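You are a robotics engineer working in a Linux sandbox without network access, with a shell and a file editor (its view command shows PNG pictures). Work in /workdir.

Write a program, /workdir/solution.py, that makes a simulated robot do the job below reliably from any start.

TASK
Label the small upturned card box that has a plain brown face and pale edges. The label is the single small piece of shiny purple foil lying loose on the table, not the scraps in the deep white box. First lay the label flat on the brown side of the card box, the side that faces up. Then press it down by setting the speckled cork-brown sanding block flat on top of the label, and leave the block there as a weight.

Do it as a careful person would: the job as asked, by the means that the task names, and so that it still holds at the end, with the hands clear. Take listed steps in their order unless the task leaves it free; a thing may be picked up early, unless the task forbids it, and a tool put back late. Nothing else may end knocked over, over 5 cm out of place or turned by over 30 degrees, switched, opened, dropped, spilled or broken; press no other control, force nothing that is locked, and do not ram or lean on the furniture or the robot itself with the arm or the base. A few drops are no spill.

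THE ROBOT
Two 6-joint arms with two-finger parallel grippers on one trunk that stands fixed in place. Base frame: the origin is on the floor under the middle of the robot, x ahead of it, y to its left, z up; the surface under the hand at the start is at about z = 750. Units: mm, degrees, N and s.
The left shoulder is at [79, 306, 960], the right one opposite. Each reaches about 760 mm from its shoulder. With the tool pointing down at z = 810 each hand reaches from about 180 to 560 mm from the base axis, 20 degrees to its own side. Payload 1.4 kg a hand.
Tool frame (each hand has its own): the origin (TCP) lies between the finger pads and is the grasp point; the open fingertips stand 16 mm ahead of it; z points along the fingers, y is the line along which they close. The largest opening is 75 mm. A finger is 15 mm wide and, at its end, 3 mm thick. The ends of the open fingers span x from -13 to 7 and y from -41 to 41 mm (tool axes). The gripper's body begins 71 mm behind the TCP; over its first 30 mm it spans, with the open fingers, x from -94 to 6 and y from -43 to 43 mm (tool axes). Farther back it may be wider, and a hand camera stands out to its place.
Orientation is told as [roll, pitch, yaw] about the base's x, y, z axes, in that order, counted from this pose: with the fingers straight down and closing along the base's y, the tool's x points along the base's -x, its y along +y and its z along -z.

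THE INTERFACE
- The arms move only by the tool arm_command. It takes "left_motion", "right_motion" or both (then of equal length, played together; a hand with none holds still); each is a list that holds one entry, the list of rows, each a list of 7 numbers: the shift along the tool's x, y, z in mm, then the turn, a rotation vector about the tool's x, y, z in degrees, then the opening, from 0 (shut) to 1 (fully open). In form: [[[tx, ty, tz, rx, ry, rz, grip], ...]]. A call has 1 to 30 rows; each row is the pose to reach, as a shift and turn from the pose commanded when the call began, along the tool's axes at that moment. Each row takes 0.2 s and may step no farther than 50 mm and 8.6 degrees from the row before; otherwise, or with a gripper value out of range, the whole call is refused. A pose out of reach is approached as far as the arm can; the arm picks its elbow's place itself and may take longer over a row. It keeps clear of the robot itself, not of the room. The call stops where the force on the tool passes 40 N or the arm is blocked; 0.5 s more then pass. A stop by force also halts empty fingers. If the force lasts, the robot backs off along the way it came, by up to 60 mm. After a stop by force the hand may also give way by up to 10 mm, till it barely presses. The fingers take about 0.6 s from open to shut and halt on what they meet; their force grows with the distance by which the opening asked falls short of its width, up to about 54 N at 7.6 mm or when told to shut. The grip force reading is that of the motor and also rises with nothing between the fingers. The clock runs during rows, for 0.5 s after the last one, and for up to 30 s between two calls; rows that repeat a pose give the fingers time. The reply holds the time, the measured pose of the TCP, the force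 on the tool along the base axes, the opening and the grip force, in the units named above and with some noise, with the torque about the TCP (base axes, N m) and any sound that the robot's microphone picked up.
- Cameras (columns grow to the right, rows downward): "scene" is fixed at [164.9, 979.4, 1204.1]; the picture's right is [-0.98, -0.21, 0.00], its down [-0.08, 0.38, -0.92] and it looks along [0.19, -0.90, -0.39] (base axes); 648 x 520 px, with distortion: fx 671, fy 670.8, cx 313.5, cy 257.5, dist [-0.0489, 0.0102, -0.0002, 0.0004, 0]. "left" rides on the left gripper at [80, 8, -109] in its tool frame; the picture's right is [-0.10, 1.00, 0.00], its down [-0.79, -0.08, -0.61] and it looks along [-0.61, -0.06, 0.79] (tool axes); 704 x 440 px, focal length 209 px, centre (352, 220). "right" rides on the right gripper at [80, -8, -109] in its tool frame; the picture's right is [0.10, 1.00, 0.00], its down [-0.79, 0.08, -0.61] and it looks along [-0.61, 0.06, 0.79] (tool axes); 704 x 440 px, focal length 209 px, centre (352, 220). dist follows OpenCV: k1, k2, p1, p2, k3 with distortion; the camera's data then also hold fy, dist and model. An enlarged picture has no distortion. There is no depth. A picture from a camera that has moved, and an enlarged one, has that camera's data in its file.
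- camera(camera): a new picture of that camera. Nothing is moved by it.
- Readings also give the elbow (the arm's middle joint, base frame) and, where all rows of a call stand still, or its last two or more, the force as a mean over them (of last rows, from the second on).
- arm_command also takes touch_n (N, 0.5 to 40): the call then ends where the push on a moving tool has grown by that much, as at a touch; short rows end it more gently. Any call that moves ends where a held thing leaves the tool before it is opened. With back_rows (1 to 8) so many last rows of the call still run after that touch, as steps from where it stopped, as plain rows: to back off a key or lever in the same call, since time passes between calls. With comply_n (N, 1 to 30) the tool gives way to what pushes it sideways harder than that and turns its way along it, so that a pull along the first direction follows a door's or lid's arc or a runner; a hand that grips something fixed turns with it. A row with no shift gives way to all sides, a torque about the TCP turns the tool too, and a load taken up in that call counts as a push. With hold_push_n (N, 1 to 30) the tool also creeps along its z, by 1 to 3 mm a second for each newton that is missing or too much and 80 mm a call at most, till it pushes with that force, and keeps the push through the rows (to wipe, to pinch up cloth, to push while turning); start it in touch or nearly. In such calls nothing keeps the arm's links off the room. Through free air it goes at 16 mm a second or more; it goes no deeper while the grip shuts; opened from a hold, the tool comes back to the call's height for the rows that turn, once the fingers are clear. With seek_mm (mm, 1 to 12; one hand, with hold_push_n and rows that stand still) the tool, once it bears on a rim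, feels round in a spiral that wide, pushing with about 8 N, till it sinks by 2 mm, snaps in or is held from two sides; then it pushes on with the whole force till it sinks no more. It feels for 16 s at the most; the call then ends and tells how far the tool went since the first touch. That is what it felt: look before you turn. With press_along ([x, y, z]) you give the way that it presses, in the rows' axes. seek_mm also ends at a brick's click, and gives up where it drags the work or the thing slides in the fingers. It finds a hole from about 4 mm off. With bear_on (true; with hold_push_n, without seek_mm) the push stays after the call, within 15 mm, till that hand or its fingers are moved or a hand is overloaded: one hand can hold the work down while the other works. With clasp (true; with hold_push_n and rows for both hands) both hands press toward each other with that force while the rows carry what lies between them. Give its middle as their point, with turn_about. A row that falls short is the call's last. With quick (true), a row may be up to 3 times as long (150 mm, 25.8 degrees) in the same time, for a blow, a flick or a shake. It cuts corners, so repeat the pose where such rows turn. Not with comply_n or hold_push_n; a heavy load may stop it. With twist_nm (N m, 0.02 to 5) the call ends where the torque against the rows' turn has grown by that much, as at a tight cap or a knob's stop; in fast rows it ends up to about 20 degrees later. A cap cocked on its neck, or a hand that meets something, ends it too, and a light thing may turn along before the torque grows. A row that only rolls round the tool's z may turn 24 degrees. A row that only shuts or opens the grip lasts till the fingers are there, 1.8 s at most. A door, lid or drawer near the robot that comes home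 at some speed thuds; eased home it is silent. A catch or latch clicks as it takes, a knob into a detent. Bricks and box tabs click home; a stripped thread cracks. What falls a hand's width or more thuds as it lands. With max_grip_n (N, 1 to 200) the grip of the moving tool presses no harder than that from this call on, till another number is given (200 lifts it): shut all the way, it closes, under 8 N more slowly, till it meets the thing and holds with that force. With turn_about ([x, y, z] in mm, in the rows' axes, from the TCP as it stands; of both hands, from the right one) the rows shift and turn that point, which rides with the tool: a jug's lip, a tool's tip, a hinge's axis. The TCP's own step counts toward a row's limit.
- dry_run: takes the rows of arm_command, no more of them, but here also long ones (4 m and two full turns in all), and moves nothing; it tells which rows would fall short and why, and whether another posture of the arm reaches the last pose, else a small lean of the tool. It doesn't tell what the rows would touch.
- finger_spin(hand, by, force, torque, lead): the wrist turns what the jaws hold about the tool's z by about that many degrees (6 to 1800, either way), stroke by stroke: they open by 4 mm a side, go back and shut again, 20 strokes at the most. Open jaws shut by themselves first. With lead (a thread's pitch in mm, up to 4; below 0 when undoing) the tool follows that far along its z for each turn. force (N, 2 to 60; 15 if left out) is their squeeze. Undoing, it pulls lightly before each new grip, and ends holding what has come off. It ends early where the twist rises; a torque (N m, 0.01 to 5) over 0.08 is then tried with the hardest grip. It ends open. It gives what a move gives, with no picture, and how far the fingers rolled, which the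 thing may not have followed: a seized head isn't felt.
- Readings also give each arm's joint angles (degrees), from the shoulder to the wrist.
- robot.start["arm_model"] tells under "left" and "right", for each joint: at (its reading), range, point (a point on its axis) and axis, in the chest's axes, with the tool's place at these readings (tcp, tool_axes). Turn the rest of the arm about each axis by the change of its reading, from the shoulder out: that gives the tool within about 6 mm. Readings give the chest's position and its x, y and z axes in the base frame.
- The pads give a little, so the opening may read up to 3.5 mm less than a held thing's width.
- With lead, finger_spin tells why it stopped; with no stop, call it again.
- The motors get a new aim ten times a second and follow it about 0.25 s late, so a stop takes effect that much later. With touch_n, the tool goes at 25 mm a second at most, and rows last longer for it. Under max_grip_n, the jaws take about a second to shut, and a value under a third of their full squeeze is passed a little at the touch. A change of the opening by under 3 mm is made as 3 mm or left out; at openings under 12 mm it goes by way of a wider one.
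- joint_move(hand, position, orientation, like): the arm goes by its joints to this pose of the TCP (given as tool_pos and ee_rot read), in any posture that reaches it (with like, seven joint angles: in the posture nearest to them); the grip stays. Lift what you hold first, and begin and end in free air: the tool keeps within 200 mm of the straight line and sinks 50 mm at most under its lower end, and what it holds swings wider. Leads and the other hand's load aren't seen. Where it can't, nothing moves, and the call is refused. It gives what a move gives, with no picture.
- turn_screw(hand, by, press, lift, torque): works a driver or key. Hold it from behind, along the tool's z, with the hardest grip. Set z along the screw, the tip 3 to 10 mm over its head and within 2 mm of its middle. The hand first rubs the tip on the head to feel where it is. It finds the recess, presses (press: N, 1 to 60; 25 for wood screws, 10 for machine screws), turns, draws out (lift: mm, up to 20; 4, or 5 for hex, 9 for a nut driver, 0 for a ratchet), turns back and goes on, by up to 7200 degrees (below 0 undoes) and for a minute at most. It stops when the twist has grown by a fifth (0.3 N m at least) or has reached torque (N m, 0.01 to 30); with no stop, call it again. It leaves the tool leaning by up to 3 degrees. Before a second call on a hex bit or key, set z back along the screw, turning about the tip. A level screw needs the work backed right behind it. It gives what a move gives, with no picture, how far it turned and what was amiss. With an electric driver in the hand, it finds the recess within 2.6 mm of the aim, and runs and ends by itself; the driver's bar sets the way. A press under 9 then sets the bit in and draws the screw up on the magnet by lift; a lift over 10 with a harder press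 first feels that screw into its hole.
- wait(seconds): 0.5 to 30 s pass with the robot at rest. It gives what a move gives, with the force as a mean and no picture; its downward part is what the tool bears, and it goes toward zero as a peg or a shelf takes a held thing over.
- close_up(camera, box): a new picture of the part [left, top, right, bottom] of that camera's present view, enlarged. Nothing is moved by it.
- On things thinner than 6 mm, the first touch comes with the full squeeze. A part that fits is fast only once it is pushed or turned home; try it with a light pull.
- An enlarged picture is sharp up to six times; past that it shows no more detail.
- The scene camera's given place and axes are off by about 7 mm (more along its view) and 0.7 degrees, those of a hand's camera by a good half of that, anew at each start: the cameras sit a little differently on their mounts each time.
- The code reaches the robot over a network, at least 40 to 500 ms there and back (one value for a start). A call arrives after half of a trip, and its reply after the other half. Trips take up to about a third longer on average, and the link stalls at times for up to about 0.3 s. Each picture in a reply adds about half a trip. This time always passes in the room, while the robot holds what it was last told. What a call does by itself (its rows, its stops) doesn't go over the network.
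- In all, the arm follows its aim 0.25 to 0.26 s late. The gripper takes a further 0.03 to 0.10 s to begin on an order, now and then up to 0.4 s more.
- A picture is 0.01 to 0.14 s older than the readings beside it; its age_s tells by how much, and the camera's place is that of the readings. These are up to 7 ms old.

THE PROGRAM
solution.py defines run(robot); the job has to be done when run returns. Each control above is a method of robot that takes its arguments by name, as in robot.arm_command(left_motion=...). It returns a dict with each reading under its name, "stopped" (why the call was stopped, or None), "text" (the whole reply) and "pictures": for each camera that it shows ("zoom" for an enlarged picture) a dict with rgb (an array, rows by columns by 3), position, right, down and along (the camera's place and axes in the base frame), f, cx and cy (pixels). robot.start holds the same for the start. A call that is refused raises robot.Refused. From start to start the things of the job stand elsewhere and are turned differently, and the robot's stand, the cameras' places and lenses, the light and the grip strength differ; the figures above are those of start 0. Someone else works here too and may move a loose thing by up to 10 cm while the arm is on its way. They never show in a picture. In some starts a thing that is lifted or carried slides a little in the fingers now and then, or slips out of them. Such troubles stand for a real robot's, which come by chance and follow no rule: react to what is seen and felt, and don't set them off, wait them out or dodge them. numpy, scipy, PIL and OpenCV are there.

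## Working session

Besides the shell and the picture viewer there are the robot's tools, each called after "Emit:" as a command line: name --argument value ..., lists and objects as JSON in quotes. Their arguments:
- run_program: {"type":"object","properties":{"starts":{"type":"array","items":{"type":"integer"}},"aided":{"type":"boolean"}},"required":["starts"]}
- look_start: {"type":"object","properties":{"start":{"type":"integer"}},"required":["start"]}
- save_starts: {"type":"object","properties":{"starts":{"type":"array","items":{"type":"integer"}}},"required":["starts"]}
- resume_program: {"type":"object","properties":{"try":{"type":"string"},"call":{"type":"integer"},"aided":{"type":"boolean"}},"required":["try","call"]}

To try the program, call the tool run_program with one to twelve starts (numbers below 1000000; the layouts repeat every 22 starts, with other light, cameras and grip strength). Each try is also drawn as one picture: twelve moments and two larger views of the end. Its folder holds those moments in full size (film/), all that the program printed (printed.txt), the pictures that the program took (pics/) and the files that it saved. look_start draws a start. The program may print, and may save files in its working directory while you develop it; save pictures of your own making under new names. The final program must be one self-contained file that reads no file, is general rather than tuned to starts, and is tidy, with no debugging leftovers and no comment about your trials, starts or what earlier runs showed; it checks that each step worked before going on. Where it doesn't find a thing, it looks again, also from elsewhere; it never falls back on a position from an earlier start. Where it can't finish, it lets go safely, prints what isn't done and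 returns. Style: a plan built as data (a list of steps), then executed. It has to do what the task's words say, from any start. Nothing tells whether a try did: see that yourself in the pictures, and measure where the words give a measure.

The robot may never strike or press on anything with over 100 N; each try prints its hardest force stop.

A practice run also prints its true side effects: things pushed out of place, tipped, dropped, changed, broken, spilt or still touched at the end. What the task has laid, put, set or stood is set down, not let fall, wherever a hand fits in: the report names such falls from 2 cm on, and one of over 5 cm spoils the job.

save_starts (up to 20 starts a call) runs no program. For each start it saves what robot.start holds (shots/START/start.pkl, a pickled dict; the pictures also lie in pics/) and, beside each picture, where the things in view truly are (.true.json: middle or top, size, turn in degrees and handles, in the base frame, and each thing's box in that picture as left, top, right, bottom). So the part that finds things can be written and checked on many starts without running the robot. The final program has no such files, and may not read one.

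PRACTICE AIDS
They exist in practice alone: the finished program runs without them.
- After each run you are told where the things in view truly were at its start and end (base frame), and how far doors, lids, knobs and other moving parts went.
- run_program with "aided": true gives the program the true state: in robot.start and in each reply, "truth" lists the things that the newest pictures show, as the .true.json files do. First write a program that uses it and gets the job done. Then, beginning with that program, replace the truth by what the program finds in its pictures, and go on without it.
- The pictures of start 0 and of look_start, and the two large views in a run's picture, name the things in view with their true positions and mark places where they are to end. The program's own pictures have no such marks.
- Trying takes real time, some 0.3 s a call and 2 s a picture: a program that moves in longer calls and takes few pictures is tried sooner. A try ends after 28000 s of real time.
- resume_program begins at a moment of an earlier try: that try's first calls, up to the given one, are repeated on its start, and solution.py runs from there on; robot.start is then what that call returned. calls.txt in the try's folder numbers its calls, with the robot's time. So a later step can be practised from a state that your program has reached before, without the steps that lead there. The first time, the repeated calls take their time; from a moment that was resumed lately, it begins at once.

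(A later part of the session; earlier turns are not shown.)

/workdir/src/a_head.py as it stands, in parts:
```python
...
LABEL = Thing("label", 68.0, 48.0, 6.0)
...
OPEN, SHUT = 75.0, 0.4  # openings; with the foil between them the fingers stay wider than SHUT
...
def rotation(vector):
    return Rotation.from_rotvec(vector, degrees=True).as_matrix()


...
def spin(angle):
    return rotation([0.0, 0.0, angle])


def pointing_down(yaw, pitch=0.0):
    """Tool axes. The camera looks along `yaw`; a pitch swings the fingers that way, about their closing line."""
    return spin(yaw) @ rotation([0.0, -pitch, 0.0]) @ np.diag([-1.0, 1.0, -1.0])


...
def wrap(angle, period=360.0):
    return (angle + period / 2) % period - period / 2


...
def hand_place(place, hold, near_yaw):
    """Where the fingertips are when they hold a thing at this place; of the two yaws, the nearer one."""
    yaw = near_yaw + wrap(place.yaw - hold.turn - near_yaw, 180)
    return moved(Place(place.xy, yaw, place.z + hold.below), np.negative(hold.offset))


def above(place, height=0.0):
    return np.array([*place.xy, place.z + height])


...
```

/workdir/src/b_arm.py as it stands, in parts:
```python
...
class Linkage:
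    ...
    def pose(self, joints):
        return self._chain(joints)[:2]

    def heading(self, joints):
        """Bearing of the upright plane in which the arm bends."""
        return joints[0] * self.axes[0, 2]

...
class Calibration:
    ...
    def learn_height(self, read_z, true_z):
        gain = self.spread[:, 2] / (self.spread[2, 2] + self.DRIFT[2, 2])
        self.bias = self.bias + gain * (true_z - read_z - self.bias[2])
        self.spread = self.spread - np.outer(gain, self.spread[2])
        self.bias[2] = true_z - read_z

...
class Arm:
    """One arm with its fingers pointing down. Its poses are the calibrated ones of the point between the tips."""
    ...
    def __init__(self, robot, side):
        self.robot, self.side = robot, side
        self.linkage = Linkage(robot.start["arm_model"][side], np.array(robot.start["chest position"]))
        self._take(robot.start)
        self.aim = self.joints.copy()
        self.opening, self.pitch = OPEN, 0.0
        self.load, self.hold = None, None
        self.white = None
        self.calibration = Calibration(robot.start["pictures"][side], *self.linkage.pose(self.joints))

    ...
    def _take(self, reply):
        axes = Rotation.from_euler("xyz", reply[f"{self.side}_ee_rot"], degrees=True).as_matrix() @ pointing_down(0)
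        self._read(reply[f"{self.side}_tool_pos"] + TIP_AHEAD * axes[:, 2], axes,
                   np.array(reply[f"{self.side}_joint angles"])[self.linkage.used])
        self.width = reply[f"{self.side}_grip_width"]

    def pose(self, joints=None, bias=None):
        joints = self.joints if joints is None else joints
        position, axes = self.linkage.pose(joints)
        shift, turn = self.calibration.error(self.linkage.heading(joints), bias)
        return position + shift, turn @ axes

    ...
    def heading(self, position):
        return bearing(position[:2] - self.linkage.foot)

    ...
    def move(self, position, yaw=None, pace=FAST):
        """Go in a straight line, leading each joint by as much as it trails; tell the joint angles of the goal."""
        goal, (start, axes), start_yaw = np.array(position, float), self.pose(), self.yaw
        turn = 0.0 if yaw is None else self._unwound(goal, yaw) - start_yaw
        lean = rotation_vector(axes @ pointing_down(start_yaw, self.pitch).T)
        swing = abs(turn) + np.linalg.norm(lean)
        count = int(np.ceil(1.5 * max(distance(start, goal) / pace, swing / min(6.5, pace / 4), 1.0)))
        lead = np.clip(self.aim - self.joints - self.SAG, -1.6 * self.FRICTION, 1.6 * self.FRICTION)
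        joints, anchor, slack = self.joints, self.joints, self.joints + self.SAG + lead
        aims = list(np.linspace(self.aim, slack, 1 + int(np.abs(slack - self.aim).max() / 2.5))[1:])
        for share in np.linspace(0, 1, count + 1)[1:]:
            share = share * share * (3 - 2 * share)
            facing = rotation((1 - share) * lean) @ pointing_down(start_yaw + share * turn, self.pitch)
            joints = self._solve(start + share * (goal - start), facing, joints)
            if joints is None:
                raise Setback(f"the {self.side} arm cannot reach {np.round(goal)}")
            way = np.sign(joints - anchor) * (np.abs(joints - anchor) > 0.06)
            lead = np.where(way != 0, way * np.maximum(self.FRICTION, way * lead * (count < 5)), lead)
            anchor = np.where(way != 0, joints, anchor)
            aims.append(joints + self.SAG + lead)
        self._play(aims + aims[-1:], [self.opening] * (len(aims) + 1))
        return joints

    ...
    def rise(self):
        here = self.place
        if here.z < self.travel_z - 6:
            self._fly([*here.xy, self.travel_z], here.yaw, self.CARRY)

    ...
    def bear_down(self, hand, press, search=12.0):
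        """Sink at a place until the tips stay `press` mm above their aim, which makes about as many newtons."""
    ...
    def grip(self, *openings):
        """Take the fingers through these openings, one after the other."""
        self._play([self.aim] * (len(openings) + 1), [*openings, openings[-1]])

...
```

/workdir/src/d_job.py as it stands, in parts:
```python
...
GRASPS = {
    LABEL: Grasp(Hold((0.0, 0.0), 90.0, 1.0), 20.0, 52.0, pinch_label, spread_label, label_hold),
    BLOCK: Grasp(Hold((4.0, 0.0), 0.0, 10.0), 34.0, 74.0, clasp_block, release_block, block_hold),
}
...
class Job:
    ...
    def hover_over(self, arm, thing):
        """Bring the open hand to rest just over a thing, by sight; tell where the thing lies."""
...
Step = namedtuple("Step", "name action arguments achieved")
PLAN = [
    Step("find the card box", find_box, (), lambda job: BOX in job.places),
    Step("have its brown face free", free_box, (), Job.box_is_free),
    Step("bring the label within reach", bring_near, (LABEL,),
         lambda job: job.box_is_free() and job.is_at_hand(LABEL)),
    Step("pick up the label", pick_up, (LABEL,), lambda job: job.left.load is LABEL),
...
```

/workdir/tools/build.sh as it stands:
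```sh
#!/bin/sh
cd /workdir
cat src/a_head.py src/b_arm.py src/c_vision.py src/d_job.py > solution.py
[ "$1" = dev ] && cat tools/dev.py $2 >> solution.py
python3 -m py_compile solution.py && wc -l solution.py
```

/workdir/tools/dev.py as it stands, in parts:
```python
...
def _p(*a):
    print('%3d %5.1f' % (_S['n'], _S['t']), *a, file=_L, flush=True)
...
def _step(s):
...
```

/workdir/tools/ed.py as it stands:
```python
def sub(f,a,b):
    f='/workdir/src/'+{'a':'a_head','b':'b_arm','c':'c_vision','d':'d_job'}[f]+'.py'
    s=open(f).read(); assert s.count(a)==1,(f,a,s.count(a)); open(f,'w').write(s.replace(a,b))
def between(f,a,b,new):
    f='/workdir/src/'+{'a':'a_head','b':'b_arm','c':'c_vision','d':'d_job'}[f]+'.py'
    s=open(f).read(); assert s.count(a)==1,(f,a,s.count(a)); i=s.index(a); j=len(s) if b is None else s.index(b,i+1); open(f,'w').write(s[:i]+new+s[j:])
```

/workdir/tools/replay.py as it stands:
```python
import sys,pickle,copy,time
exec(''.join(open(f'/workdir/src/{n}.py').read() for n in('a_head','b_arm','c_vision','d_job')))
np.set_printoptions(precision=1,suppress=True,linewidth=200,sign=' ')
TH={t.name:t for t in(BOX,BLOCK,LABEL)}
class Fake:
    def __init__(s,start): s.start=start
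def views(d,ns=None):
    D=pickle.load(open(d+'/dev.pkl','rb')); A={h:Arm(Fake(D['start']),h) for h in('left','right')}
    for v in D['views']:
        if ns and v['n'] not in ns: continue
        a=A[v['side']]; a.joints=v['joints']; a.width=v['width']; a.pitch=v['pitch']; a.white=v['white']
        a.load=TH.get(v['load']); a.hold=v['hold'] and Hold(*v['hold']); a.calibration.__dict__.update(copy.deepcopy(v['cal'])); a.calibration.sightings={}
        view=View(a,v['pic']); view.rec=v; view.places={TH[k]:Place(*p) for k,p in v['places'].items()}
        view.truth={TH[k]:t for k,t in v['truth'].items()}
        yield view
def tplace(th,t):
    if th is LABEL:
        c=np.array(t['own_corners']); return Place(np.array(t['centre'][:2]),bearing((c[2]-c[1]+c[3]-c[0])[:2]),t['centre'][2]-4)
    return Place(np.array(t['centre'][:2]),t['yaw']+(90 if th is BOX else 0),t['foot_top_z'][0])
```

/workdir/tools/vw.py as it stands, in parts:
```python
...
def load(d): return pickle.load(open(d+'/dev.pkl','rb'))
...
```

```bash
cd /workdir; cat > tools/rolls.py <<'E'
import re,sys; sys.path.insert(0,'tools')
from replay import *
P=[];S=[]
for d in sys.argv[1:]:
    try: T=open(d+'/dev.txt').read().split('\n'); D=pickle.load(open(d+'/dev.pkl','rb'))
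    except Exception: continue
    G=D['log']; a=Arm(Fake(D['start']),'left')
    def foil(n):
        for k in range(n,-1,-1):
            for t in G[k].get('truth') or []:
                if t['name']=='offcut of foil' and t['centre'][2]<900: return np.array(t['own_corners'],float),t['lies_open']
    def axes(n):
        v=[v for v in D['views'] if v['n']<=n and v['side']=='left'][-1]
        a.calibration.__dict__.update(copy.deepcopy(v['cal'])); a._take(G[n]); return a.pose()[1]
    for i,l in enumerate(T):
        m=re.match(r' *(\d+) +[\d.]+ l grip ([\d.]+) w ([-\d.]+)',l)
        if not m: continue
        k=i-1 if 'v5' in T[i-1] else i-2
        if 'v5' not in T[k]: continue
        n=int(m[1]); e=np.array(re.search(r'err \[([^\]]*)\]',T[k])[1].split(),float)
        kind='P' if float(m[2])==0 else 'S' if 35<float(m[2])<60 and e[2]>8 else None
        if not kind: continue
        A0,A1=axes(n-1),axes(n); c=A0[:2,1]
        (p,oa),(q,ob)=foil(n-1),foil(n)
        hand=(np.array(G[n]['left_tool_pos'])-np.array(G[n-1]['left_tool_pos']))[:2]@c
        pa,pb=np.sort(p[:,:2]@c),np.sort(q[:,:2]@c); dm,dp=pb[:2].mean()-pa[:2].mean(),pb[2:].mean()-pa[2:].mean()
        rel=wrap(a.yaw-a.heading(a.position))
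        (P if kind=='P' else S).append((np.degrees(A0[2,1]),np.degrees(A1[2,1]),np.degrees(A0[2,0]),rel,(dm+dp)/2-hand,dp-dm,pa[2:].mean()-pa[:2].mean(),e[:2]@c,hand,d[5:],n))
print('PINCH roll0 roll1 pitch rel shift gain len laterr hand')
for r in sorted(P): print(' '.join('%5.1f'%x for x in r[:9]),*r[9:])
S=np.array([r[:9] for r in S]); print('STROKES',len(S))
for lo,hi in zip([-9,-3,-2,-1.25,-.5,.5,1.25,2,3],[-3,-2,-1.25,-.5,.5,1.25,2,3,9]):
    k=(S[:,0]>=lo)&(S[:,0]<hi)
    if k.any(): print(lo,hi,k.sum(),'shift %.1f'%S[k,4].mean(),'gain %.1f'%S[k,5].mean(),'len %.0f'%S[k,6].mean(),'roll1 %.1f'%S[k,1].mean(), 'lat %.1f'%S[k,7].mean(), np.sort(S[k,4]).round().astype(int)[::max(1,k.sum()//10)])
E
python3 tools/rolls.py runs/032_* runs/03[789]_*
```

```text
PINCH roll0 roll1 pitch rel shift gain len laterr hand
 -0.7  -0.3   0.8 -38.5   2.1 -21.2  65.7  -3.1   2.7 037_start41 13
 -0.3  -0.4   0.2 -35.6   2.7 -22.9  66.4  -1.8  -0.5 032_start58 12
 -0.3  -0.4   0.9 -36.2  -3.5 -33.9  66.4  -3.4   0.9 037_start46 12
 -0.3  -0.1  -0.0 -12.9   1.0 -25.3  66.6  -0.9   0.7 032_start56 12
 -0.2  -0.3   0.1 -13.0  14.7   0.7  66.4  -1.1   0.6 039_start56 12
 -0.2  -0.1  -0.3 -23.2   5.8 -15.0  65.3  -1.4   0.1 038_start55 12
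 -0.2  -0.5   0.3  -9.5   1.2 -22.0  65.6  -1.6  -1.4 039_start57 12
 -0.2   0.3   0.1 -61.4   4.5 -23.6  65.8  -0.8   1.8 037_start42 12
 -0.2  -0.9   0.4 -10.5   1.6 -21.2  65.8  -0.3  -2.3 037_start57 14
 -0.2   0.1   0.1 -42.5   2.4 -25.3  66.1  -1.4   1.7 037_start40 13
 -0.1  -0.0  -0.1 -42.7   2.0 -24.1  66.4  -1.9   1.1 032_start44 18
 -0.1  -0.0   0.4 -43.0  -0.3 -31.3  66.6  -0.9   0.2 032_start62 14
 -0.1   0.2  -0.0 -12.1   3.3 -24.0  66.0   0.7   0.7 032_start48 12
 -0.1  -0.6   0.0 -19.9   6.7 -12.8  58.4   0.2  -0.8 037_start57 25
 -0.0  -0.5  -0.0  -8.9  -1.8 -28.9  66.4   0.1  -1.2 038_start61 12
 -0.0  -0.2   0.1 -12.8   2.3 -26.5  66.2  -1.0  -0.5 038_start34 12
 -0.0   0.1  -0.1 -15.1  13.8  -0.0  68.2   0.5   0.5 039_start56 25
 -0.0   0.2  -0.0 -24.5   1.2 -28.6  67.7  -0.5   1.4 039_start56 49
 -0.0   0.2  -0.0 -39.8   1.6 -29.0  65.5  -0.8   1.1 039_start47 12
  0.0  -0.2   0.2 -44.4  11.5 -16.2  65.7   0.2  -0.7 037_start52 35
  0.1  -0.4  -0.0 -45.7   4.5 -21.4  59.6   0.1  -2.3 037_start52 50
  0.1  -0.4  -0.0 -18.8  12.5  -0.6  67.9   0.5  -1.6 039_start56 38
  0.1  -0.2   0.1  -8.8   0.7 -26.2  65.3   1.0  -0.6 039_start45 12
  0.1   0.4  -0.1 -40.3  -0.6 -23.6  66.7  -0.7   0.1 038_start47 14
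  0.1   0.1  -0.1 -46.9   1.0 -22.3  57.5   0.0   0.3 039_start46 49
  0.1   0.2  -0.1 -25.7   3.8 -29.5  66.2   0.7   0.6 039_start38 12
  0.1   0.1   0.0 -32.9   3.2 -25.0  66.1  -0.1   0.3 038_start59 15
  0.1   0.3  -0.1 -27.2   3.8 -31.3  66.2  -0.5   0.7 038_start60 12
  0.1   0.5   0.1 -43.8  12.7  -0.5  66.2  -0.0   1.4 037_start52 23
  0.1   0.3  -0.1 -44.6  14.7   0.1  66.2   1.0   0.1 037_start52 12
  0.1  -0.4   0.1 -36.0   7.7  -5.0  66.6  -1.1  -1.2 039_start46 12
  0.2   0.1  -0.2  -8.1   0.7 -22.0  65.3   0.3   0.2 037_start45 12
  0.2   0.2  -0.1 -39.5   6.8  -6.9  63.0  -0.4  -0.6 039_start46 23
  0.2   0.2  -0.0 -45.4   5.5 -29.0  66.0   0.1  -0.5 032_start30 12
  0.2   0.2  -0.2  -8.3   1.7 -24.2  65.1   1.0  -0.4 038_start45 12
  0.2   0.4  -0.1 -36.1   0.4 -26.1  65.3   0.4   0.6 038_start43 12
  0.2   0.4  -0.2 -36.5   0.5 -22.4  65.5   0.8   0.4 037_start43 12
STROKES 129
-3 -2 7 shift 8.7 gain 0.5 len 52 roll1 -2.7 lat -9.2 [-8 11 11 12 12 12 12]
-2 -1.25 14 shift 6.5 gain 2.0 len 52 roll1 -1.7 lat -5.8 [-11  -9  -3   8   8   9   9   9  11  11  12  12  12  13]
-1.25 -0.5 15 shift -1.1 gain 2.5 len 51 roll1 -0.8 lat -3.0 [-11 -10 -10  -9  -9  -8  -7  -3   0   1   4   9  10  12  13]
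-0.5 0.5 61 shift -3.8 gain 2.3 len 52 roll1 0.4 lat -0.5 [-13 -11 -10 -10  -9  -8  -6  -3   6  10  13]
0.5 1.25 21 shift -7.1 gain 3.0 len 50 roll1 1.6 lat 2.7 [-12 -11 -11 -10 -10 -10  -9  -9  -7   8  11]
1.25 2 5 shift -8.0 gain 6.0 len 49 roll1 2.9 lat 4.2 [-11 -11  -7  -6  -5]
2 3 5 shift -11.3 gain 1.5 len 52 roll1 2.8 lat 8.4 [-13 -12 -11 -10 -10]
3 9 1 shift -11.0 gain -0.3 len 54 roll1 5.3 lat 4.4 [-11]
```

```bash
cd /workdir; cp -r src src_v2; PYTHONPATH=tools python3 - <<'E'
from ed import *
sub('a','''def pointing_down(yaw, pitch=0.0):
    """Tool axes. The camera looks along `yaw`; a pitch swings the fingers that way, about their closing line."""
    return spin(yaw) @ rotation([0.0, -pitch, 0.0]) @ np.diag([-1.0, 1.0, -1.0])
''','''def pointing_down(yaw, pitch=0.0, roll=0.0):
    """Tool axes. The camera looks along `yaw`; a pitch swings the fingers that way, a roll lifts the left one."""
    return spin(yaw) @ rotation([roll, 0.0, 0.0]) @ rotation([0.0, -pitch, 0.0]) @ np.diag([-1.0, 1.0, -1.0])
''')
sub('b','self.opening, self.pitch = OPEN, 0.0','self.opening, self.pitch, self.roll = OPEN, 0.0, 0.0')
sub('b','pointing_down(start_yaw, self.pitch).T','pointing_down(start_yaw, self.pitch, self.roll).T')
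sub('b','pointing_down(start_yaw + share * turn, self.pitch)','pointing_down(start_yaw + share * turn, self.pitch, self.roll)')
E
cat > tools/x20.py <<'E'

def _corners(): return np.array(_S['truth'][LABEL]['own_corners'], float)
def _sweep(job):
    arm = job.left
    place = job.hover_over(arm, LABEL)
    hand = hand_place(place, GRASPS[LABEL].hold, arm.yaw)
    arm.grip(28.0)
    s = ''
    for roll in (3, -4, 2, -3, 1, -2, 0, -1):
        arm.roll = roll
        arm.move(above(hand, 10.0), hand.yaw, arm.SLOW)
        arm.bear_down(hand, 5.0)
        arm.calibration.learn_height(arm.linkage.pose(arm.joints)[0][2], hand.z)
        A = arm.pose()[1]; c = A[:2, 1]; a = np.sort(_corners()[:, :2] @ c); h0 = arm.position
        arm.grip(24.0, 20.0)
        b = np.sort(_corners()[:, :2] @ c); h = (arm.position - h0)[:2] @ c
        _p('#### ROLL %d meas %.1f shift %.1f gain %.1f len %.0f' % (roll, np.degrees(A[2, 1]), (b - a).mean() - h, (b - a)[2:].mean() - (b - a)[:2].mean(), a[2:].mean() - a[:2].mean()))
        arm.grip(24.0, 28.0)
        arm.move(above(arm.place, 10.0), pace=arm.CREEP)
    arm.rise()
    job.done = True
PLAN[:] = [PLAN[0], _step(Step('sweep', _sweep, (), lambda job: hasattr(job, 'done')))]
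E
sh tools/build.sh dev tools/x20.py
```

```text
1304 solution.py
```

Emit:
run_program --starts '[56,52,46,45,41,60]' --aided true

```text
start 56: the program ran to its end; ended at 89 s after 54 calls; force stops 0; side effects: none; picture: runs/040_start56/film.png
truly, at the start (base frame, mm): offcut of foil middle [275.0, 55.0, 754.0], its own corners [[233.0, 61.0, 761.0], [256.0, 19.0, 754.0], [317.0, 50.0, 756.0], [292.0, 91.0, 760.0]], 100% lying open; upturned card box middle [264.0, 207.0, 784.0], turned 153.0 degrees; sanding block middle [400.0, -86.0, 765.0], turned 89.0 degrees; wooden pot middle [390.0, 38.0, 758.0], turned -50.0 degrees; swivel lid middle [447.0, 193.0, 780.0], turned to 128.7 degrees (shut 0.0, open 135.0); wooden pot middle [448.0, 128.0, 761.0], turned -80.0 degrees; wooden box middle [269.0, 480.0, 846.0], turned 159.0 degrees; wooden box middle [450.0, 105.0, 763.0], turned -86.0 degrees; swivel lid middle [273.0, 496.0, 851.0], turned to -0.0 degrees (shut 0.0, open 135.0); wooden pot lid middle [507.0, -138.0, 782.0], turned -108.0 degrees; swivel lid middle [397.0, 506.0, 866.0], turned to -0.0 degrees (shut 0.0, open 135.0); wooden pot middle [499.0, -134.0, 762.0], turned 8.0 degrees; wooden pot middle [505.0, -159.0, 779.0], turned -115.0 degrees; free end of the tape middle [233.0, -328.0, 828.0], slid to 0.0 (shut 0.0, open 45.0); wooden box middle [397.0, 506.0, 849.0], turned -157.0 degrees; tape roll middle [317.0, -326.0, 808.0], turned to 0.0 degrees (shut 0.0, open 360.0)
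truly, at the end (base frame, mm): offcut of foil middle [272.0, 61.0, 756.0], its own corners [[242.0, 65.0, 772.0], [261.0, 33.0, 750.0], [300.0, 42.0, 753.0], [293.0, 90.0, 756.0]], 74% lying open; upturned card box middle [264.0, 207.0, 784.0], turned 153.0 degrees; sanding block middle [400.0, -86.0, 765.0], turned 89.0 degrees; free end of the tape middle [233.0, -328.0, 828.0], slid to 0.0 (shut 0.0, open 45.0); wooden pot middle [390.0, 38.0, 758.0], turned -50.0 degrees; tape roll middle [317.0, -326.0, 808.0], turned to 0.0 degrees (shut 0.0, open 360.0); ball of spoilt foil middle [449.0, -406.0, 910.0], turned 98.0 degrees; wooden box middle [450.0, 105.0, 763.0], turned -86.0 degrees; red tape dispenser middle [305.0, -326.0, 798.0], turned -89.0 degrees; wooden pot middle [448.0, 128.0, 761.0], turned -80.0 degrees; swivel lid middle [447.0, 193.0, 780.0], turned to 128.7 degrees (shut 0.0, open 135.0); small patterned box middle [282.0, -397.0, 758.0], turned -92.0 degrees; ball of spoilt foil middle [498.0, -393.0, 910.0], turned 51.0 degrees; red gift box lid middle [286.0, -516.0, 783.0], turned -93.0 degrees; ball of spoilt foil middle [466.0, -543.0, 910.0], turned 67.0 degrees; wooden pot middle [499.0, -134.0, 762.0], turned 8.0 degrees
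truly, parts that move: swivel lid turns from 0 (shut) to 135 (open) degrees: 128.7 at the start, 128.7 to 128.7 on the way, 128.7 at the end; swivel lid turns from 0 (shut) to 135 (open) degrees: -0 at the start, -0 to -0 on the way, -0 at the end; swivel lid turns from 0 (shut) to 135 (open) degrees: -0 at the start, -0 to -0 on the way, -0 at the end; free end of the tape slides from 0 (shut) to 45 (open) mm: 0 at the start, 0 to 0 on the way, 0 at the end; tape roll turns from 0 (shut) to 360 (open) degrees: 0 at the start, 0 to 0 on the way, 0 at the end; swivel lid turns from 0 (shut) to 135 (open) degrees: 0 at the start, 0 to 0 on the way, 0 at the end; swivel lid turns from 0 (shut) to 135 (open) degrees: 0 at the start, 0 to 0 on the way, 0 at the end; swivel lid turns from 0 (shut) to 135 (open) degrees: 128.7 at the start, 128.7 to 128.7 on the way, 128.7 at the end
Done: the label lies on the box, under the sanding block.

start 52: the program ran to its end; ended at 117 s after 55 calls; force stops 0; side effects: none; picture: runs/040_start52/film.png
truly, at the start (base frame, mm): offcut of foil middle [425.0, 205.0, 754.0], its own corners [[383.0, 211.0, 761.0], [406.0, 169.0, 754.0], [467.0, 200.0, 756.0], [442.0, 241.0, 760.0]], 100% lying open; upturned card box middle [437.0, 332.0, 784.0], turned -3.0 degrees; sanding block middle [432.0, 104.0, 765.0], turned 85.0 degrees; free end of the tape middle [383.0, -178.0, 828.0], slid to 0.0 (shut 0.0, open 45.0); tape roll middle [467.0, -176.0, 808.0], turned to 0.0 degrees (shut 0.0, open 360.0); red tape dispenser middle [455.0, -176.0, 798.0], turned -89.0 degrees; small patterned box middle [432.0, -247.0, 758.0], turned -92.0 degrees; wooden pot middle [540.0, 188.0, 758.0], turned -50.0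 degrees; swivel lid middle [598.0, 343.0, 780.0], turned to 128.7 degrees (shut 0.0, open 135.0); wooden box middle [419.0, 630.0, 846.0], turned 159.0 degrees; wooden pot middle [598.0, 278.0, 761.0], turned -80.0 degrees; wooden box middle [600.0, 255.0, 763.0], turned -86.0 degrees; swivel lid middle [423.0, 646.0, 851.0], turned to -0.0 degrees (shut 0.0, open 135.0); ball of spoilt foil middle [599.0, -256.0, 910.0], turned 98.0 degrees; swivel lid middle [356.0, 662.0, 810.0], turned to -0.0 degrees (shut 0.0, open 135.0); red gift box lid middle [436.0, -366.0, 783.0], turned -93.0 degrees
truly, at the end (base frame, mm): offcut of foil middle [424.0, 211.0, 754.0], its own corners [[386.0, 226.0, 753.0], [400.0, 179.0, 754.0], [459.0, 202.0, 764.0], [442.0, 238.0, 770.0]], 99% lying open; upturned card box middle [437.0, 332.0, 784.0], turned -3.0 degrees; sanding block middle [432.0, 104.0, 765.0], turned 85.0 degrees; wooden pot middle [540.0, 188.0, 758.0], turned -50.0 degrees; wooden box middle [600.0, 255.0, 763.0], turned -86.0 degrees; wooden pot middle [598.0, 278.0, 761.0], turned -80.0 degrees; swivel lid middle [598.0, 343.0, 780.0], turned to 128.7 degrees (shut 0.0, open 135.0); free end of the tape middle [383.0, -178.0, 828.0], slid to 0.0 (shut 0.0, open 45.0); red gift box lid middle [436.0, -366.0, 783.0], turned -93.0 degrees; red gift box middle [436.0, -366.0, 770.0], turned -93.0 degrees; small patterned box middle [432.0, -247.0, 758.0], turned -92.0 degrees; tape roll middle [467.0, -176.0, 808.0], turned to 0.0 degrees (shut 0.0, open 360.0); red tape dispenser middle [455.0, -176.0, 798.0], turned -89.0 degrees; ball of spoilt foil middle [597.0, -345.0, 911.0], turned -74.0 degrees; offcut of foil middle [611.0, -316.0, 933.0], its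 own corners [[572.0, -277.0, 920.0], [599.0, -371.0, 932.0], [652.0, -355.0, 946.0], [626.0, -263.0, 927.0]], 100% lying open; ball of spoilt foil middle [616.0, -393.0, 910.0], turned 67.0 degrees
truly, parts that move: free end of the tape slides from 0 (shut) to 45 (open) mm: 0 at the start, 0 to 0 on the way, 0 at the end; tape roll turns from 0 (shut) to 360 (open) degrees: 0 at the start, 0 to 0 on the way, 0 at the end; swivel lid turns from 0 (shut) to 135 (open) degrees: 128.7 at the start, 128.7 to 128.7 on the way, 128.7 at the end; swivel lid turns from 0 (shut) to 135 (open) degrees: -0 at the start, -0 to -0 on the way, -0 at the end; swivel lid turns from 0 (shut) to 135 (open) degrees: -0 at the start, -0 to -0 on the way, -0 at the end; lattice lid turns from 0 (shut) to 100 (open) degrees: -0 at the start, -0 to -0 on the way, -0 at the end; swivel lid turns from 0 (shut) to 135 (open) degrees: -0 at the start, -0 to -0 on the way, -0 at the end; swivel lid turns from 0 (shut) to 135 (open) degrees: 128.7 at the start, 128.7 to 128.7 on the way, 128.7 at the end
Done: the label lies on the box, under the sanding block.

start 46: the program ran to its end; ended at 123 s after 54 calls; force stops 0; side effects: none; picture: runs/040_start46/film.png
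truly, at the start (base frame, mm): offcut of foil middle [375.0, 155.0, 754.0], its own corners [[333.0, 161.0, 761.0], [356.0, 119.0, 754.0], [417.0, 150.0, 756.0], [392.0, 191.0, 760.0]], 100% lying open; upturned card box middle [433.0, 331.0, 784.0], turned 101.0 degrees; sanding block middle [450.0, -41.0, 765.0], turned -135.0 degrees; free end of the tape middle [333.0, -228.0, 828.0], slid to 0.0 (shut 0.0, open 45.0); tape roll middle [417.0, -226.0, 808.0], turned to 0.0 degrees (shut 0.0, open 360.0); red tape dispenser middle [405.0, -226.0, 798.0], turned -89.0 degrees; wooden box middle [369.0, 580.0, 846.0], turned 159.0 degrees; swivel lid middle [373.0, 596.0, 851.0], turned to -0.0 degrees (shut 0.0, open 135.0); swivel lid middle [548.0, 293.0, 780.0], turned to 128.7 degrees (shut 0.0, open 135.0); swivel lid middle [306.0, 612.0, 810.0], turned to -0.0 degrees (shut 0.0, open 135.0); wooden pot middle [490.0, 138.0, 758.0], turned -50.0 degrees; small patterned box middle [382.0, -297.0, 758.0], turned -92.0 degrees; wooden pot middle [548.0, 228.0, 761.0], turned -80.0 degrees; wooden box middle [307.0, 628.0, 809.0], turned 169.0 degrees; swivel lid middle [497.0, 606.0, 866.0], turned to -0.0 degrees (shut 0.0, open 135.0); wooden box middle [550.0, 205.0, 763.0], turned -86.0 degrees
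truly, at the end (base frame, mm): offcut of foil middle [369.0, 159.0, 754.0], its own corners [[333.0, 169.0, 753.0], [360.0, 127.0, 754.0], [397.0, 141.0, 751.0], [388.0, 181.0, 763.0]], 78% lying open; upturned card box middle [433.0, 331.0, 784.0], turned 101.0 degrees; sanding block middle [450.0, -41.0, 765.0], turned -135.0 degrees; wooden pot middle [490.0, 138.0, 758.0], turned -50.0 degrees; free end of the tape middle [333.0, -228.0, 828.0], slid to 0.0 (shut 0.0, open 45.0); wooden box middle [550.0, 205.0, 763.0], turned -86.0 degrees; wooden pot middle [548.0, 228.0, 761.0], turned -80.0 degrees; swivel lid middle [548.0, 293.0, 780.0], turned to 128.7 degrees (shut 0.0, open 135.0); red gift box lid middle [386.0, -416.0, 783.0], turned -93.0 degrees; tape roll middle [417.0, -226.0, 808.0], turned to 0.0 degrees (shut 0.0, open 360.0); small patterned box middle [382.0, -297.0, 758.0], turned -92.0 degrees; red tape dispenser middle [405.0, -226.0, 798.0], turned -89.0 degrees; ball of spoilt foil middle [549.0, -306.0, 910.0], turned 98.0 degrees; wooden pot middle [599.0, -34.0, 762.0], turned 8.0 degrees; wooden pot lid middle [607.0, -38.0, 782.0], turned -108.0 degrees; wooden pot middle [605.0, -59.0, 779.0], turned -115.0 degrees
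truly, parts that move: free end of the tape slides from 0 (shut) to 45 (open) mm: 0 at the start, 0 to 0 on the way, 0 at the end; tape roll turns from 0 (shut) to 360 (open) degrees: 0 at the start, 0 to 0 on the way, 0 at the end; swivel lid turns from 0 (shut) to 135 (open) degrees: -0 at the start, -0 to -0 on the way, -0 at the end; swivel lid turns from 0 (shut) to 135 (open) degrees: 128.7 at the start, 128.7 to 128.7 on the way, 128.7 at the end; swivel lid turns from 0 (shut) to 135 (open) degrees: -0 at the start, -0 to -0 on the way, -0 at the end; swivel lid turns from 0 (shut) to 135 (open) degrees: -0 at the start, -0 to -0 on the way, -0 at the end; swivel lid turns from 0 (shut) to 135 (open) degrees: 128.7 at the start, 128.7 to 128.7 on the way, 128.7 at the end
Done: the label lies on the box, under the sanding block.

start 45: the program ran to its end; ended at 105 s after 56 calls; force stops 0; side effects: none; picture: runs/040_start45/film.png
truly, at the start (base frame, mm): offcut of foil middle [325.0, -45.0, 754.0], its own corners [[283.0, -39.0, 761.0], [306.0, -81.0, 754.0], [367.0, -50.0, 756.0], [342.0, -9.0, 760.0]], 100% lying open; upturned card box middle [336.0, 166.0, 784.0], turned 174.0 degrees; sanding block middle [395.0, -168.0, 765.0], turned 115.0 degrees; swivel lid middle [497.0, 93.0, 780.0], turned to 128.7 degrees (shut 0.0, open 135.0); wooden pot middle [498.0, 28.0, 761.0], turned -80.0 degrees; wooden box middle [500.0, 5.0, 763.0], turned -86.0 degrees; wooden pot middle [440.0, -62.0, 758.0], turned -50.0 degrees; wooden box middle [319.0, 380.0, 846.0], turned 159.0 degrees; swivel lid middle [323.0, 396.0, 851.0], turned to -0.0 degrees (shut 0.0, open 135.0); free end of the tape middle [283.0, -428.0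, 828.0], slid to 0.0 (shut 0.0, open 45.0); tape roll middle [367.0, -426.0, 808.0], turned to 0.0 degrees (shut 0.0, open 360.0); swivel lid middle [447.0, 406.0, 866.0], turned to -0.0 degrees (shut 0.0, open 135.0); wooden box middle [447.0, 406.0, 849.0], turned -157.0 degrees; wooden box middle [360.0, 427.0, 823.0], turned -70.0 degrees; red tape dispenser middle [355.0, -426.0, 798.0], turned -89.0 degrees; wooden pot lid middle [557.0, -238.0, 782.0], turned -108.0 degrees
truly, at the end (base frame, mm): offcut of foil middle [329.0, -38.0, 753.0], its own corners [[289.0, -35.0, 751.0], [317.0, -76.0, 755.0], [368.0, -42.0, 758.0], [342.0, -3.0, 762.0]], 100% lying open; upturned card box middle [336.0, 166.0, 784.0], turned 174.0 degrees; sanding block middle [395.0, -168.0, 765.0], turned 115.0 degrees; wooden pot middle [440.0, -62.0, 758.0], turned -50.0 degrees; free end of the tape middle [283.0, -428.0, 828.0], slid to 0.0 (shut 0.0, open 45.0); wooden box middle [500.0, 5.0, 763.0], turned -86.0 degrees; wooden pot middle [498.0, 28.0, 761.0], turned -80.0 degrees; tape roll middle [367.0, -426.0, 808.0], turned to 0.0 degrees (shut 0.0, open 360.0); swivel lid middle [497.0, 93.0, 780.0], turned to 128.7 degrees (shut 0.0, open 135.0); red tape dispenser middle [355.0, -426.0, 798.0], turned -89.0 degrees; small patterned box middle [332.0, -497.0, 758.0], turned -92.0 degrees; wooden pot lid middle [557.0, -238.0, 782.0], turned -108.0 degrees; wooden pot middle [555.0, -259.0, 779.0], turned -115.0 degrees; wooden pot middle [586.0, -250.0, 783.0], turned 123.0 degrees; wooden pot lid middle [553.0, -292.0, 774.0], turned -87.0 degrees; offcut of foil middle [511.0, -566.0, 933.0], its own corners [[472.0, -527.0, 920.0], [499.0, -621.0, 932.0],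 [552.0, -605.0, 946.0], [526.0, -513.0, 927.0]], 100% lying open
truly, parts that move: swivel lid turns from 0 (shut) to 135 (open) degrees: 128.7 at the start, 128.7 to 128.7 on the way, 128.7 at the end; swivel lid turns from 0 (shut) to 135 (open) degrees: -0 at the start, -0 to -0 on the way, -0 at the end; free end of the tape slides from 0 (shut) to 45 (open) mm: 0 at the start, 0 to 0 on the way, 0 at the end; tape roll turns from 0 (shut) to 360 (open) degrees: 0 at the start, 0 to 0 on the way, 0 at the end; swivel lid turns from 0 (shut) to 135 (open) degrees: -0 at the start, -0 to -0 on the way, -0 at the end; swivel lid turns from 0 (shut) to 135 (open) degrees: 0 at the start, 0 to 0 on the way, 0 at the end; swivel lid turns from 0 (shut) to 135 (open) degrees: 128.7 at the start, 128.7 to 128.7 on the way, 128.7 at the end
Done: the label lies on the box, under the sanding block.

start 41: the program ran to its end; ended at 110 s after 54 calls; force stops 0; side effects: none; picture: runs/040_start41/film.png
truly, at the start (base frame, mm): offcut of foil middle [375.0, 155.0, 754.0], its own corners [[333.0, 161.0, 761.0], [356.0, 119.0, 754.0], [417.0, 150.0, 756.0], [392.0, 191.0, 760.0]], 100% lying open; upturned card box middle [401.0, 424.0, 784.0], turned 161.0 degrees; sanding block middle [327.0, -25.0, 765.0], turned 159.0 degrees; free end of the tape middle [333.0, -228.0, 828.0], slid to 0.0 (shut 0.0, open 45.0); wooden box middle [369.0, 580.0, 846.0], turned 159.0 degrees; swivel lid middle [373.0, 596.0, 851.0], turned to -0.0 degrees (shut 0.0, open 135.0); swivel lid middle [548.0, 293.0, 780.0], turned to 128.7 degrees (shut 0.0, open 135.0); tape roll middle [417.0, -226.0, 808.0], turned to 0.0 degrees (shut 0.0, open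 360.0); wooden pot middle [490.0, 138.0, 758.0], turned -50.0 degrees; red tape dispenser middle [405.0, -226.0, 798.0], turned -89.0 degrees; swivel lid middle [306.0, 612.0, 810.0], turned to -0.0 degrees (shut 0.0, open 135.0); swivel lid middle [497.0, 606.0, 866.0], turned to -0.0 degrees (shut 0.0, open 135.0); wooden box middle [410.0, 627.0, 823.0], turned -70.0 degrees; wooden box middle [307.0, 628.0, 809.0], turned 169.0 degrees; wooden box middle [497.0, 606.0, 849.0], turned -157.0 degrees; wooden pot middle [548.0, 228.0, 761.0], turned -80.0 degrees
truly, at the end (base frame, mm): offcut of foil middle [372.0, 161.0, 754.0], its own corners [[338.0, 170.0, 764.0], [354.0, 128.0, 759.0], [412.0, 154.0, 758.0], [387.0, 191.0, 768.0]], 100% lying open; upturned card box middle [401.0, 424.0, 784.0], turned 161.0 degrees; sanding block middle [327.0, -25.0, 765.0], turned 159.0 degrees; wooden pot middle [490.0, 138.0, 758.0], turned -50.0 degrees; free end of the tape middle [333.0, -228.0, 828.0], slid to 0.0 (shut 0.0, open 45.0); wooden box middle [550.0, 205.0, 763.0], turned -86.0 degrees; wooden pot middle [548.0, 228.0, 761.0], turned -80.0 degrees; swivel lid middle [548.0, 293.0, 780.0], turned to 128.7 degrees (shut 0.0, open 135.0); red gift box lid middle [386.0, -416.0, 783.0], turned -93.0 degrees; tape roll middle [417.0, -226.0, 808.0], turned to 0.0 degrees (shut 0.0, open 360.0); small patterned box middle [382.0, -297.0, 758.0], turned -92.0 degrees; red tape dispenser middle [405.0, -226.0, 798.0], turned -89.0 degrees; ball of spoilt foil middle [549.0, -306.0, 910.0], turned 98.0 degrees; ball of spoilt foil middle [547.0, -395.0, 911.0], turned -74.0 degrees; offcut of foil middle [561.0, -366.0, 933.0], its own corners [[522.0, -327.0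, 920.0], [549.0, -421.0, 932.0], [602.0, -405.0, 946.0], [576.0, -313.0, 927.0]], 100% lying open; pressed wad of spoilt foil middle [547.0, -305.0, 871.0], turned 34.0 degrees
truly, parts that move: free end of the tape slides from 0 (shut) to 45 (open) mm: 0 at the start, 0 to 0 on the way, 0 at the end; swivel lid turns from 0 (shut) to 135 (open) degrees: -0 at the start, -0 to -0 on the way, -0 at the end; swivel lid turns from 0 (shut) to 135 (open) degrees: 128.7 at the start, 128.7 to 128.7 on the way, 128.7 at the end; tape roll turns from 0 (shut) to 360 (open) degrees: 0 at the start, 0 to 0 on the way, 0 at the end; swivel lid turns from 0 (shut) to 135 (open) degrees: -0 at the start, -0 to -0 on the way, -0 at the end; swivel lid turns from 0 (shut) to 135 (open) degrees: -0 at the start, -0 to -0 on the way, -0 at the end; swivel lid turns from 0 (shut) to 135 (open) degrees: 0 at the start, 0 to 0 on the way, 0 at the end; swivel lid turns from 0 (shut) to 135 (open) degrees: -0 at the start, -0 to -0 on the way, -0 at the end
Done: the label lies on the box, under the sanding block.

start 60: the program ran to its end; ended at 90 s after 54 calls; force stops 0; side effects: none; picture: runs/040_start60/film.png
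truly, at the start (base frame, mm): offcut of foil middle [375.0, 55.0, 754.0], its own corners [[333.0, 61.0, 761.0], [356.0, 19.0, 754.0], [417.0, 50.0, 756.0], [392.0, 91.0, 760.0]], 100% lying open; upturned card box middle [416.0, 275.0, 784.0], turned -45.0 degrees; sanding block middle [457.0, -143.0, 765.0], turned 174.0 degrees; wooden pot middle [490.0, 38.0, 758.0], turned -50.0 degrees; free end of the tape middle [333.0, -328.0, 828.0], slid to 0.0 (shut 0.0, open 45.0); swivel lid middle [547.0, 193.0, 780.0], turned to 128.7 degrees (shut 0.0, open 135.0); wooden pot middle [548.0, 128.0, 761.0], turned -80.0 degrees; wooden box middle [550.0, 105.0, 763.0], turned -86.0 degrees; tape roll middle [417.0, -326.0, 808.0], turned to 0.0 degrees (shut 0.0, open 360.0); wooden box middle [369.0, 480.0, 846.0], turned 159.0 degrees; red tape dispenser middle [405.0, -326.0, 798.0], turned -89.0 degrees; swivel lid middle [373.0, 496.0, 851.0], turned to -0.0 degrees (shut 0.0, open 135.0); swivel lid middle [306.0, 512.0, 810.0], turned to -0.0 degrees (shut 0.0, open 135.0); wooden pot lid middle [607.0, -138.0, 782.0], turned -108.0 degrees; wooden box middle [307.0, 528.0, 809.0], turned 169.0 degrees; wooden pot middle [605.0, -159.0, 779.0], turned -115.0 degrees
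truly, at the end (base frame, mm): offcut of foil middle [368.0, 60.0, 753.0], its own corners [[326.0, 63.0, 754.0], [353.0, 21.0, 751.0], [411.0, 57.0, 754.0], [383.0, 93.0, 765.0]], 100% lying open; upturned card box middle [416.0, 275.0, 784.0], turned -45.0 degrees; sanding block middle [457.0, -143.0, 765.0], turned 174.0 degrees; wooden pot middle [490.0, 38.0, 758.0], turned -50.0 degrees; free end of the tape middle [333.0, -328.0, 828.0], slid to 0.0 (shut 0.0, open 45.0); wooden box middle [550.0, 105.0, 763.0], turned -86.0 degrees; wooden pot middle [548.0, 128.0, 761.0], turned -80.0 degrees; tape roll middle [417.0, -326.0, 808.0], turned to 0.0 degrees (shut 0.0, open 360.0); swivel lid middle [547.0, 193.0, 780.0], turned to 128.7 degrees (shut 0.0, open 135.0); red tape dispenser middle [405.0, -326.0, 798.0], turned -89.0 degrees; small patterned box middle [382.0, -397.0, 758.0], turned -92.0 degrees; red gift box lid middle [386.0, -516.0, 783.0], turned -93.0 degrees; wooden pot middle [599.0, -134.0, 762.0], turned 8.0 degrees; wooden pot lid middle [607.0, -138.0, 782.0], turned -108.0 degrees; wooden pot middle [605.0, -159.0, 779.0], turned -115.0 degrees; wooden pot middle [599.0, -169.0, 762.0], turned -61.0 degrees
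truly, parts that move: free end of the tape slides from 0 (shut) to 45 (open) mm: 0 at the start, 0 to 0 on the way, 0 at the end; swivel lid turns from 0 (shut) to 135 (open) degrees: 128.7 at the start, 128.7 to 128.7 on the way, 128.7 at the end; tape roll turns from 0 (shut) to 360 (open) degrees: 0 at the start, 0 to 0 on the way, 0 at the end; swivel lid turns from 0 (shut) to 135 (open) degrees: -0 at the start, -0 to -0 on the way, -0 at the end; swivel lid turns from 0 (shut) to 135 (open) degrees: -0 at the start, -0 to -0 on the way, -0 at the end; swivel lid turns from 0 (shut) to 135 (open) degrees: 128.7 at the start, 128.7 to 128.7 on the way, 128.7 at the end; swivel lid turns from 0 (shut) to 135 (open) degrees: -0 at the start, -0 to -0 on the way, -0 at the end; swivel lid turns from 0 (shut) to 135 (open) degrees: 0 at the start, 0 to 0 on the way, 0 at the end
Done: the label lies on the box, under the sanding block.
```

```bash
cd /workdir; for d in runs/040*; do echo $d; grep ROLL $d/dev.txt | sed -E 's/.*ROLL //' | sort -n | awk '{printf "%s(%s): s%s g%s l%s | ", $1,$3,$5,$7,$9} END {print ""}'; done
```

```text
runs/040_start41
-4(-4.1): s-4.1 g-0.2 l66 | -3(-2.9): s-3.9 g0.4 l66 | -2(-2.0): s-3.7 g-0.5 l66 | -1(-0.8): s0.5 g-5.1 l66 | 0(0.1): s3.7 g-0.5 l66 | 1(0.9): s4.1 g-1.1 l66 | 2(2.0): s3.3 g0.2 l66 | 3(2.7): s3.6 g0.0 l67 | 
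runs/040_start45
-4(-3.9): s-3.6 g-0.4 l65 | -3(-2.8): s-3.4 g0.4 l65 | -2(-1.8): s-4.5 g-0.7 l66 | -1(-0.9): s-1.4 g-4.3 l64 | 0(0.0): s-0.2 g-5.4 l65 | 1(0.8): s3.8 g0.3 l66 | 2(1.9): s3.7 g-1.3 l66 | 3(3.0): s2.7 g0.0 l66 | 
runs/040_start46
-4(-4.3): s-3.7 g-1.2 l66 | -3(-2.7): s-2.5 g-3.4 l67 | -2(-2.0): s-2.1 g-2.7 l59 | -1(-0.6): s-0.0 g-8.1 l52 | 0(-0.2): s-0.1 g-7.6 l56 | 1(1.0): s-1.0 g-8.0 l65 | 2(1.7): s4.1 g-0.9 l66 | 3(2.9): s3.5 g-0.2 l66 | 
runs/040_start52
-4(-3.9): s-3.9 g-0.5 l66 | -3(-2.9): s-4.5 g0.0 l65 | -2(-2.0): s-3.6 g0.2 l65 | -1(-0.8): s0.3 g-9.5 l64 | 0(0.1): s3.5 g-0.4 l65 | 1(0.9): s2.6 g-1.1 l65 | 2(1.7): s4.7 g0.9 l65 | 3(3.0): s3.7 g-1.4 l67 | 
runs/040_start56
-4(-3.8): s-3.2 g-0.5 l66 | -3(-2.8): s0.9 g-6.3 l68 | -2(-1.8): s2.2 g-11.4 l57 | -1(-1.1): s2.0 g-3.2 l52 | 0(0.1): s2.7 g-4.9 l54 | 1(1.0): s0.6 g-4.6 l61 | 2(2.2): s3.6 g-0.7 l66 | 3(2.9): s3.1 g-0.4 l67 | 
runs/040_start60
-4(-3.8): s-4.7 g-0.2 l67 | -3(-2.7): s-4.4 g0.9 l67 | -2(-1.6): s-4.7 g-0.2 l68 | -1(-0.6): s-4.5 g-0.7 l67 | 0(0.2): s-0.6 g-4.7 l67 | 1(0.9): s3.3 g-0.4 l67 | 2(1.8): s3.1 g-0.7 l66 | 3(3.1): s3.7 g-0.2 l66 | 
```

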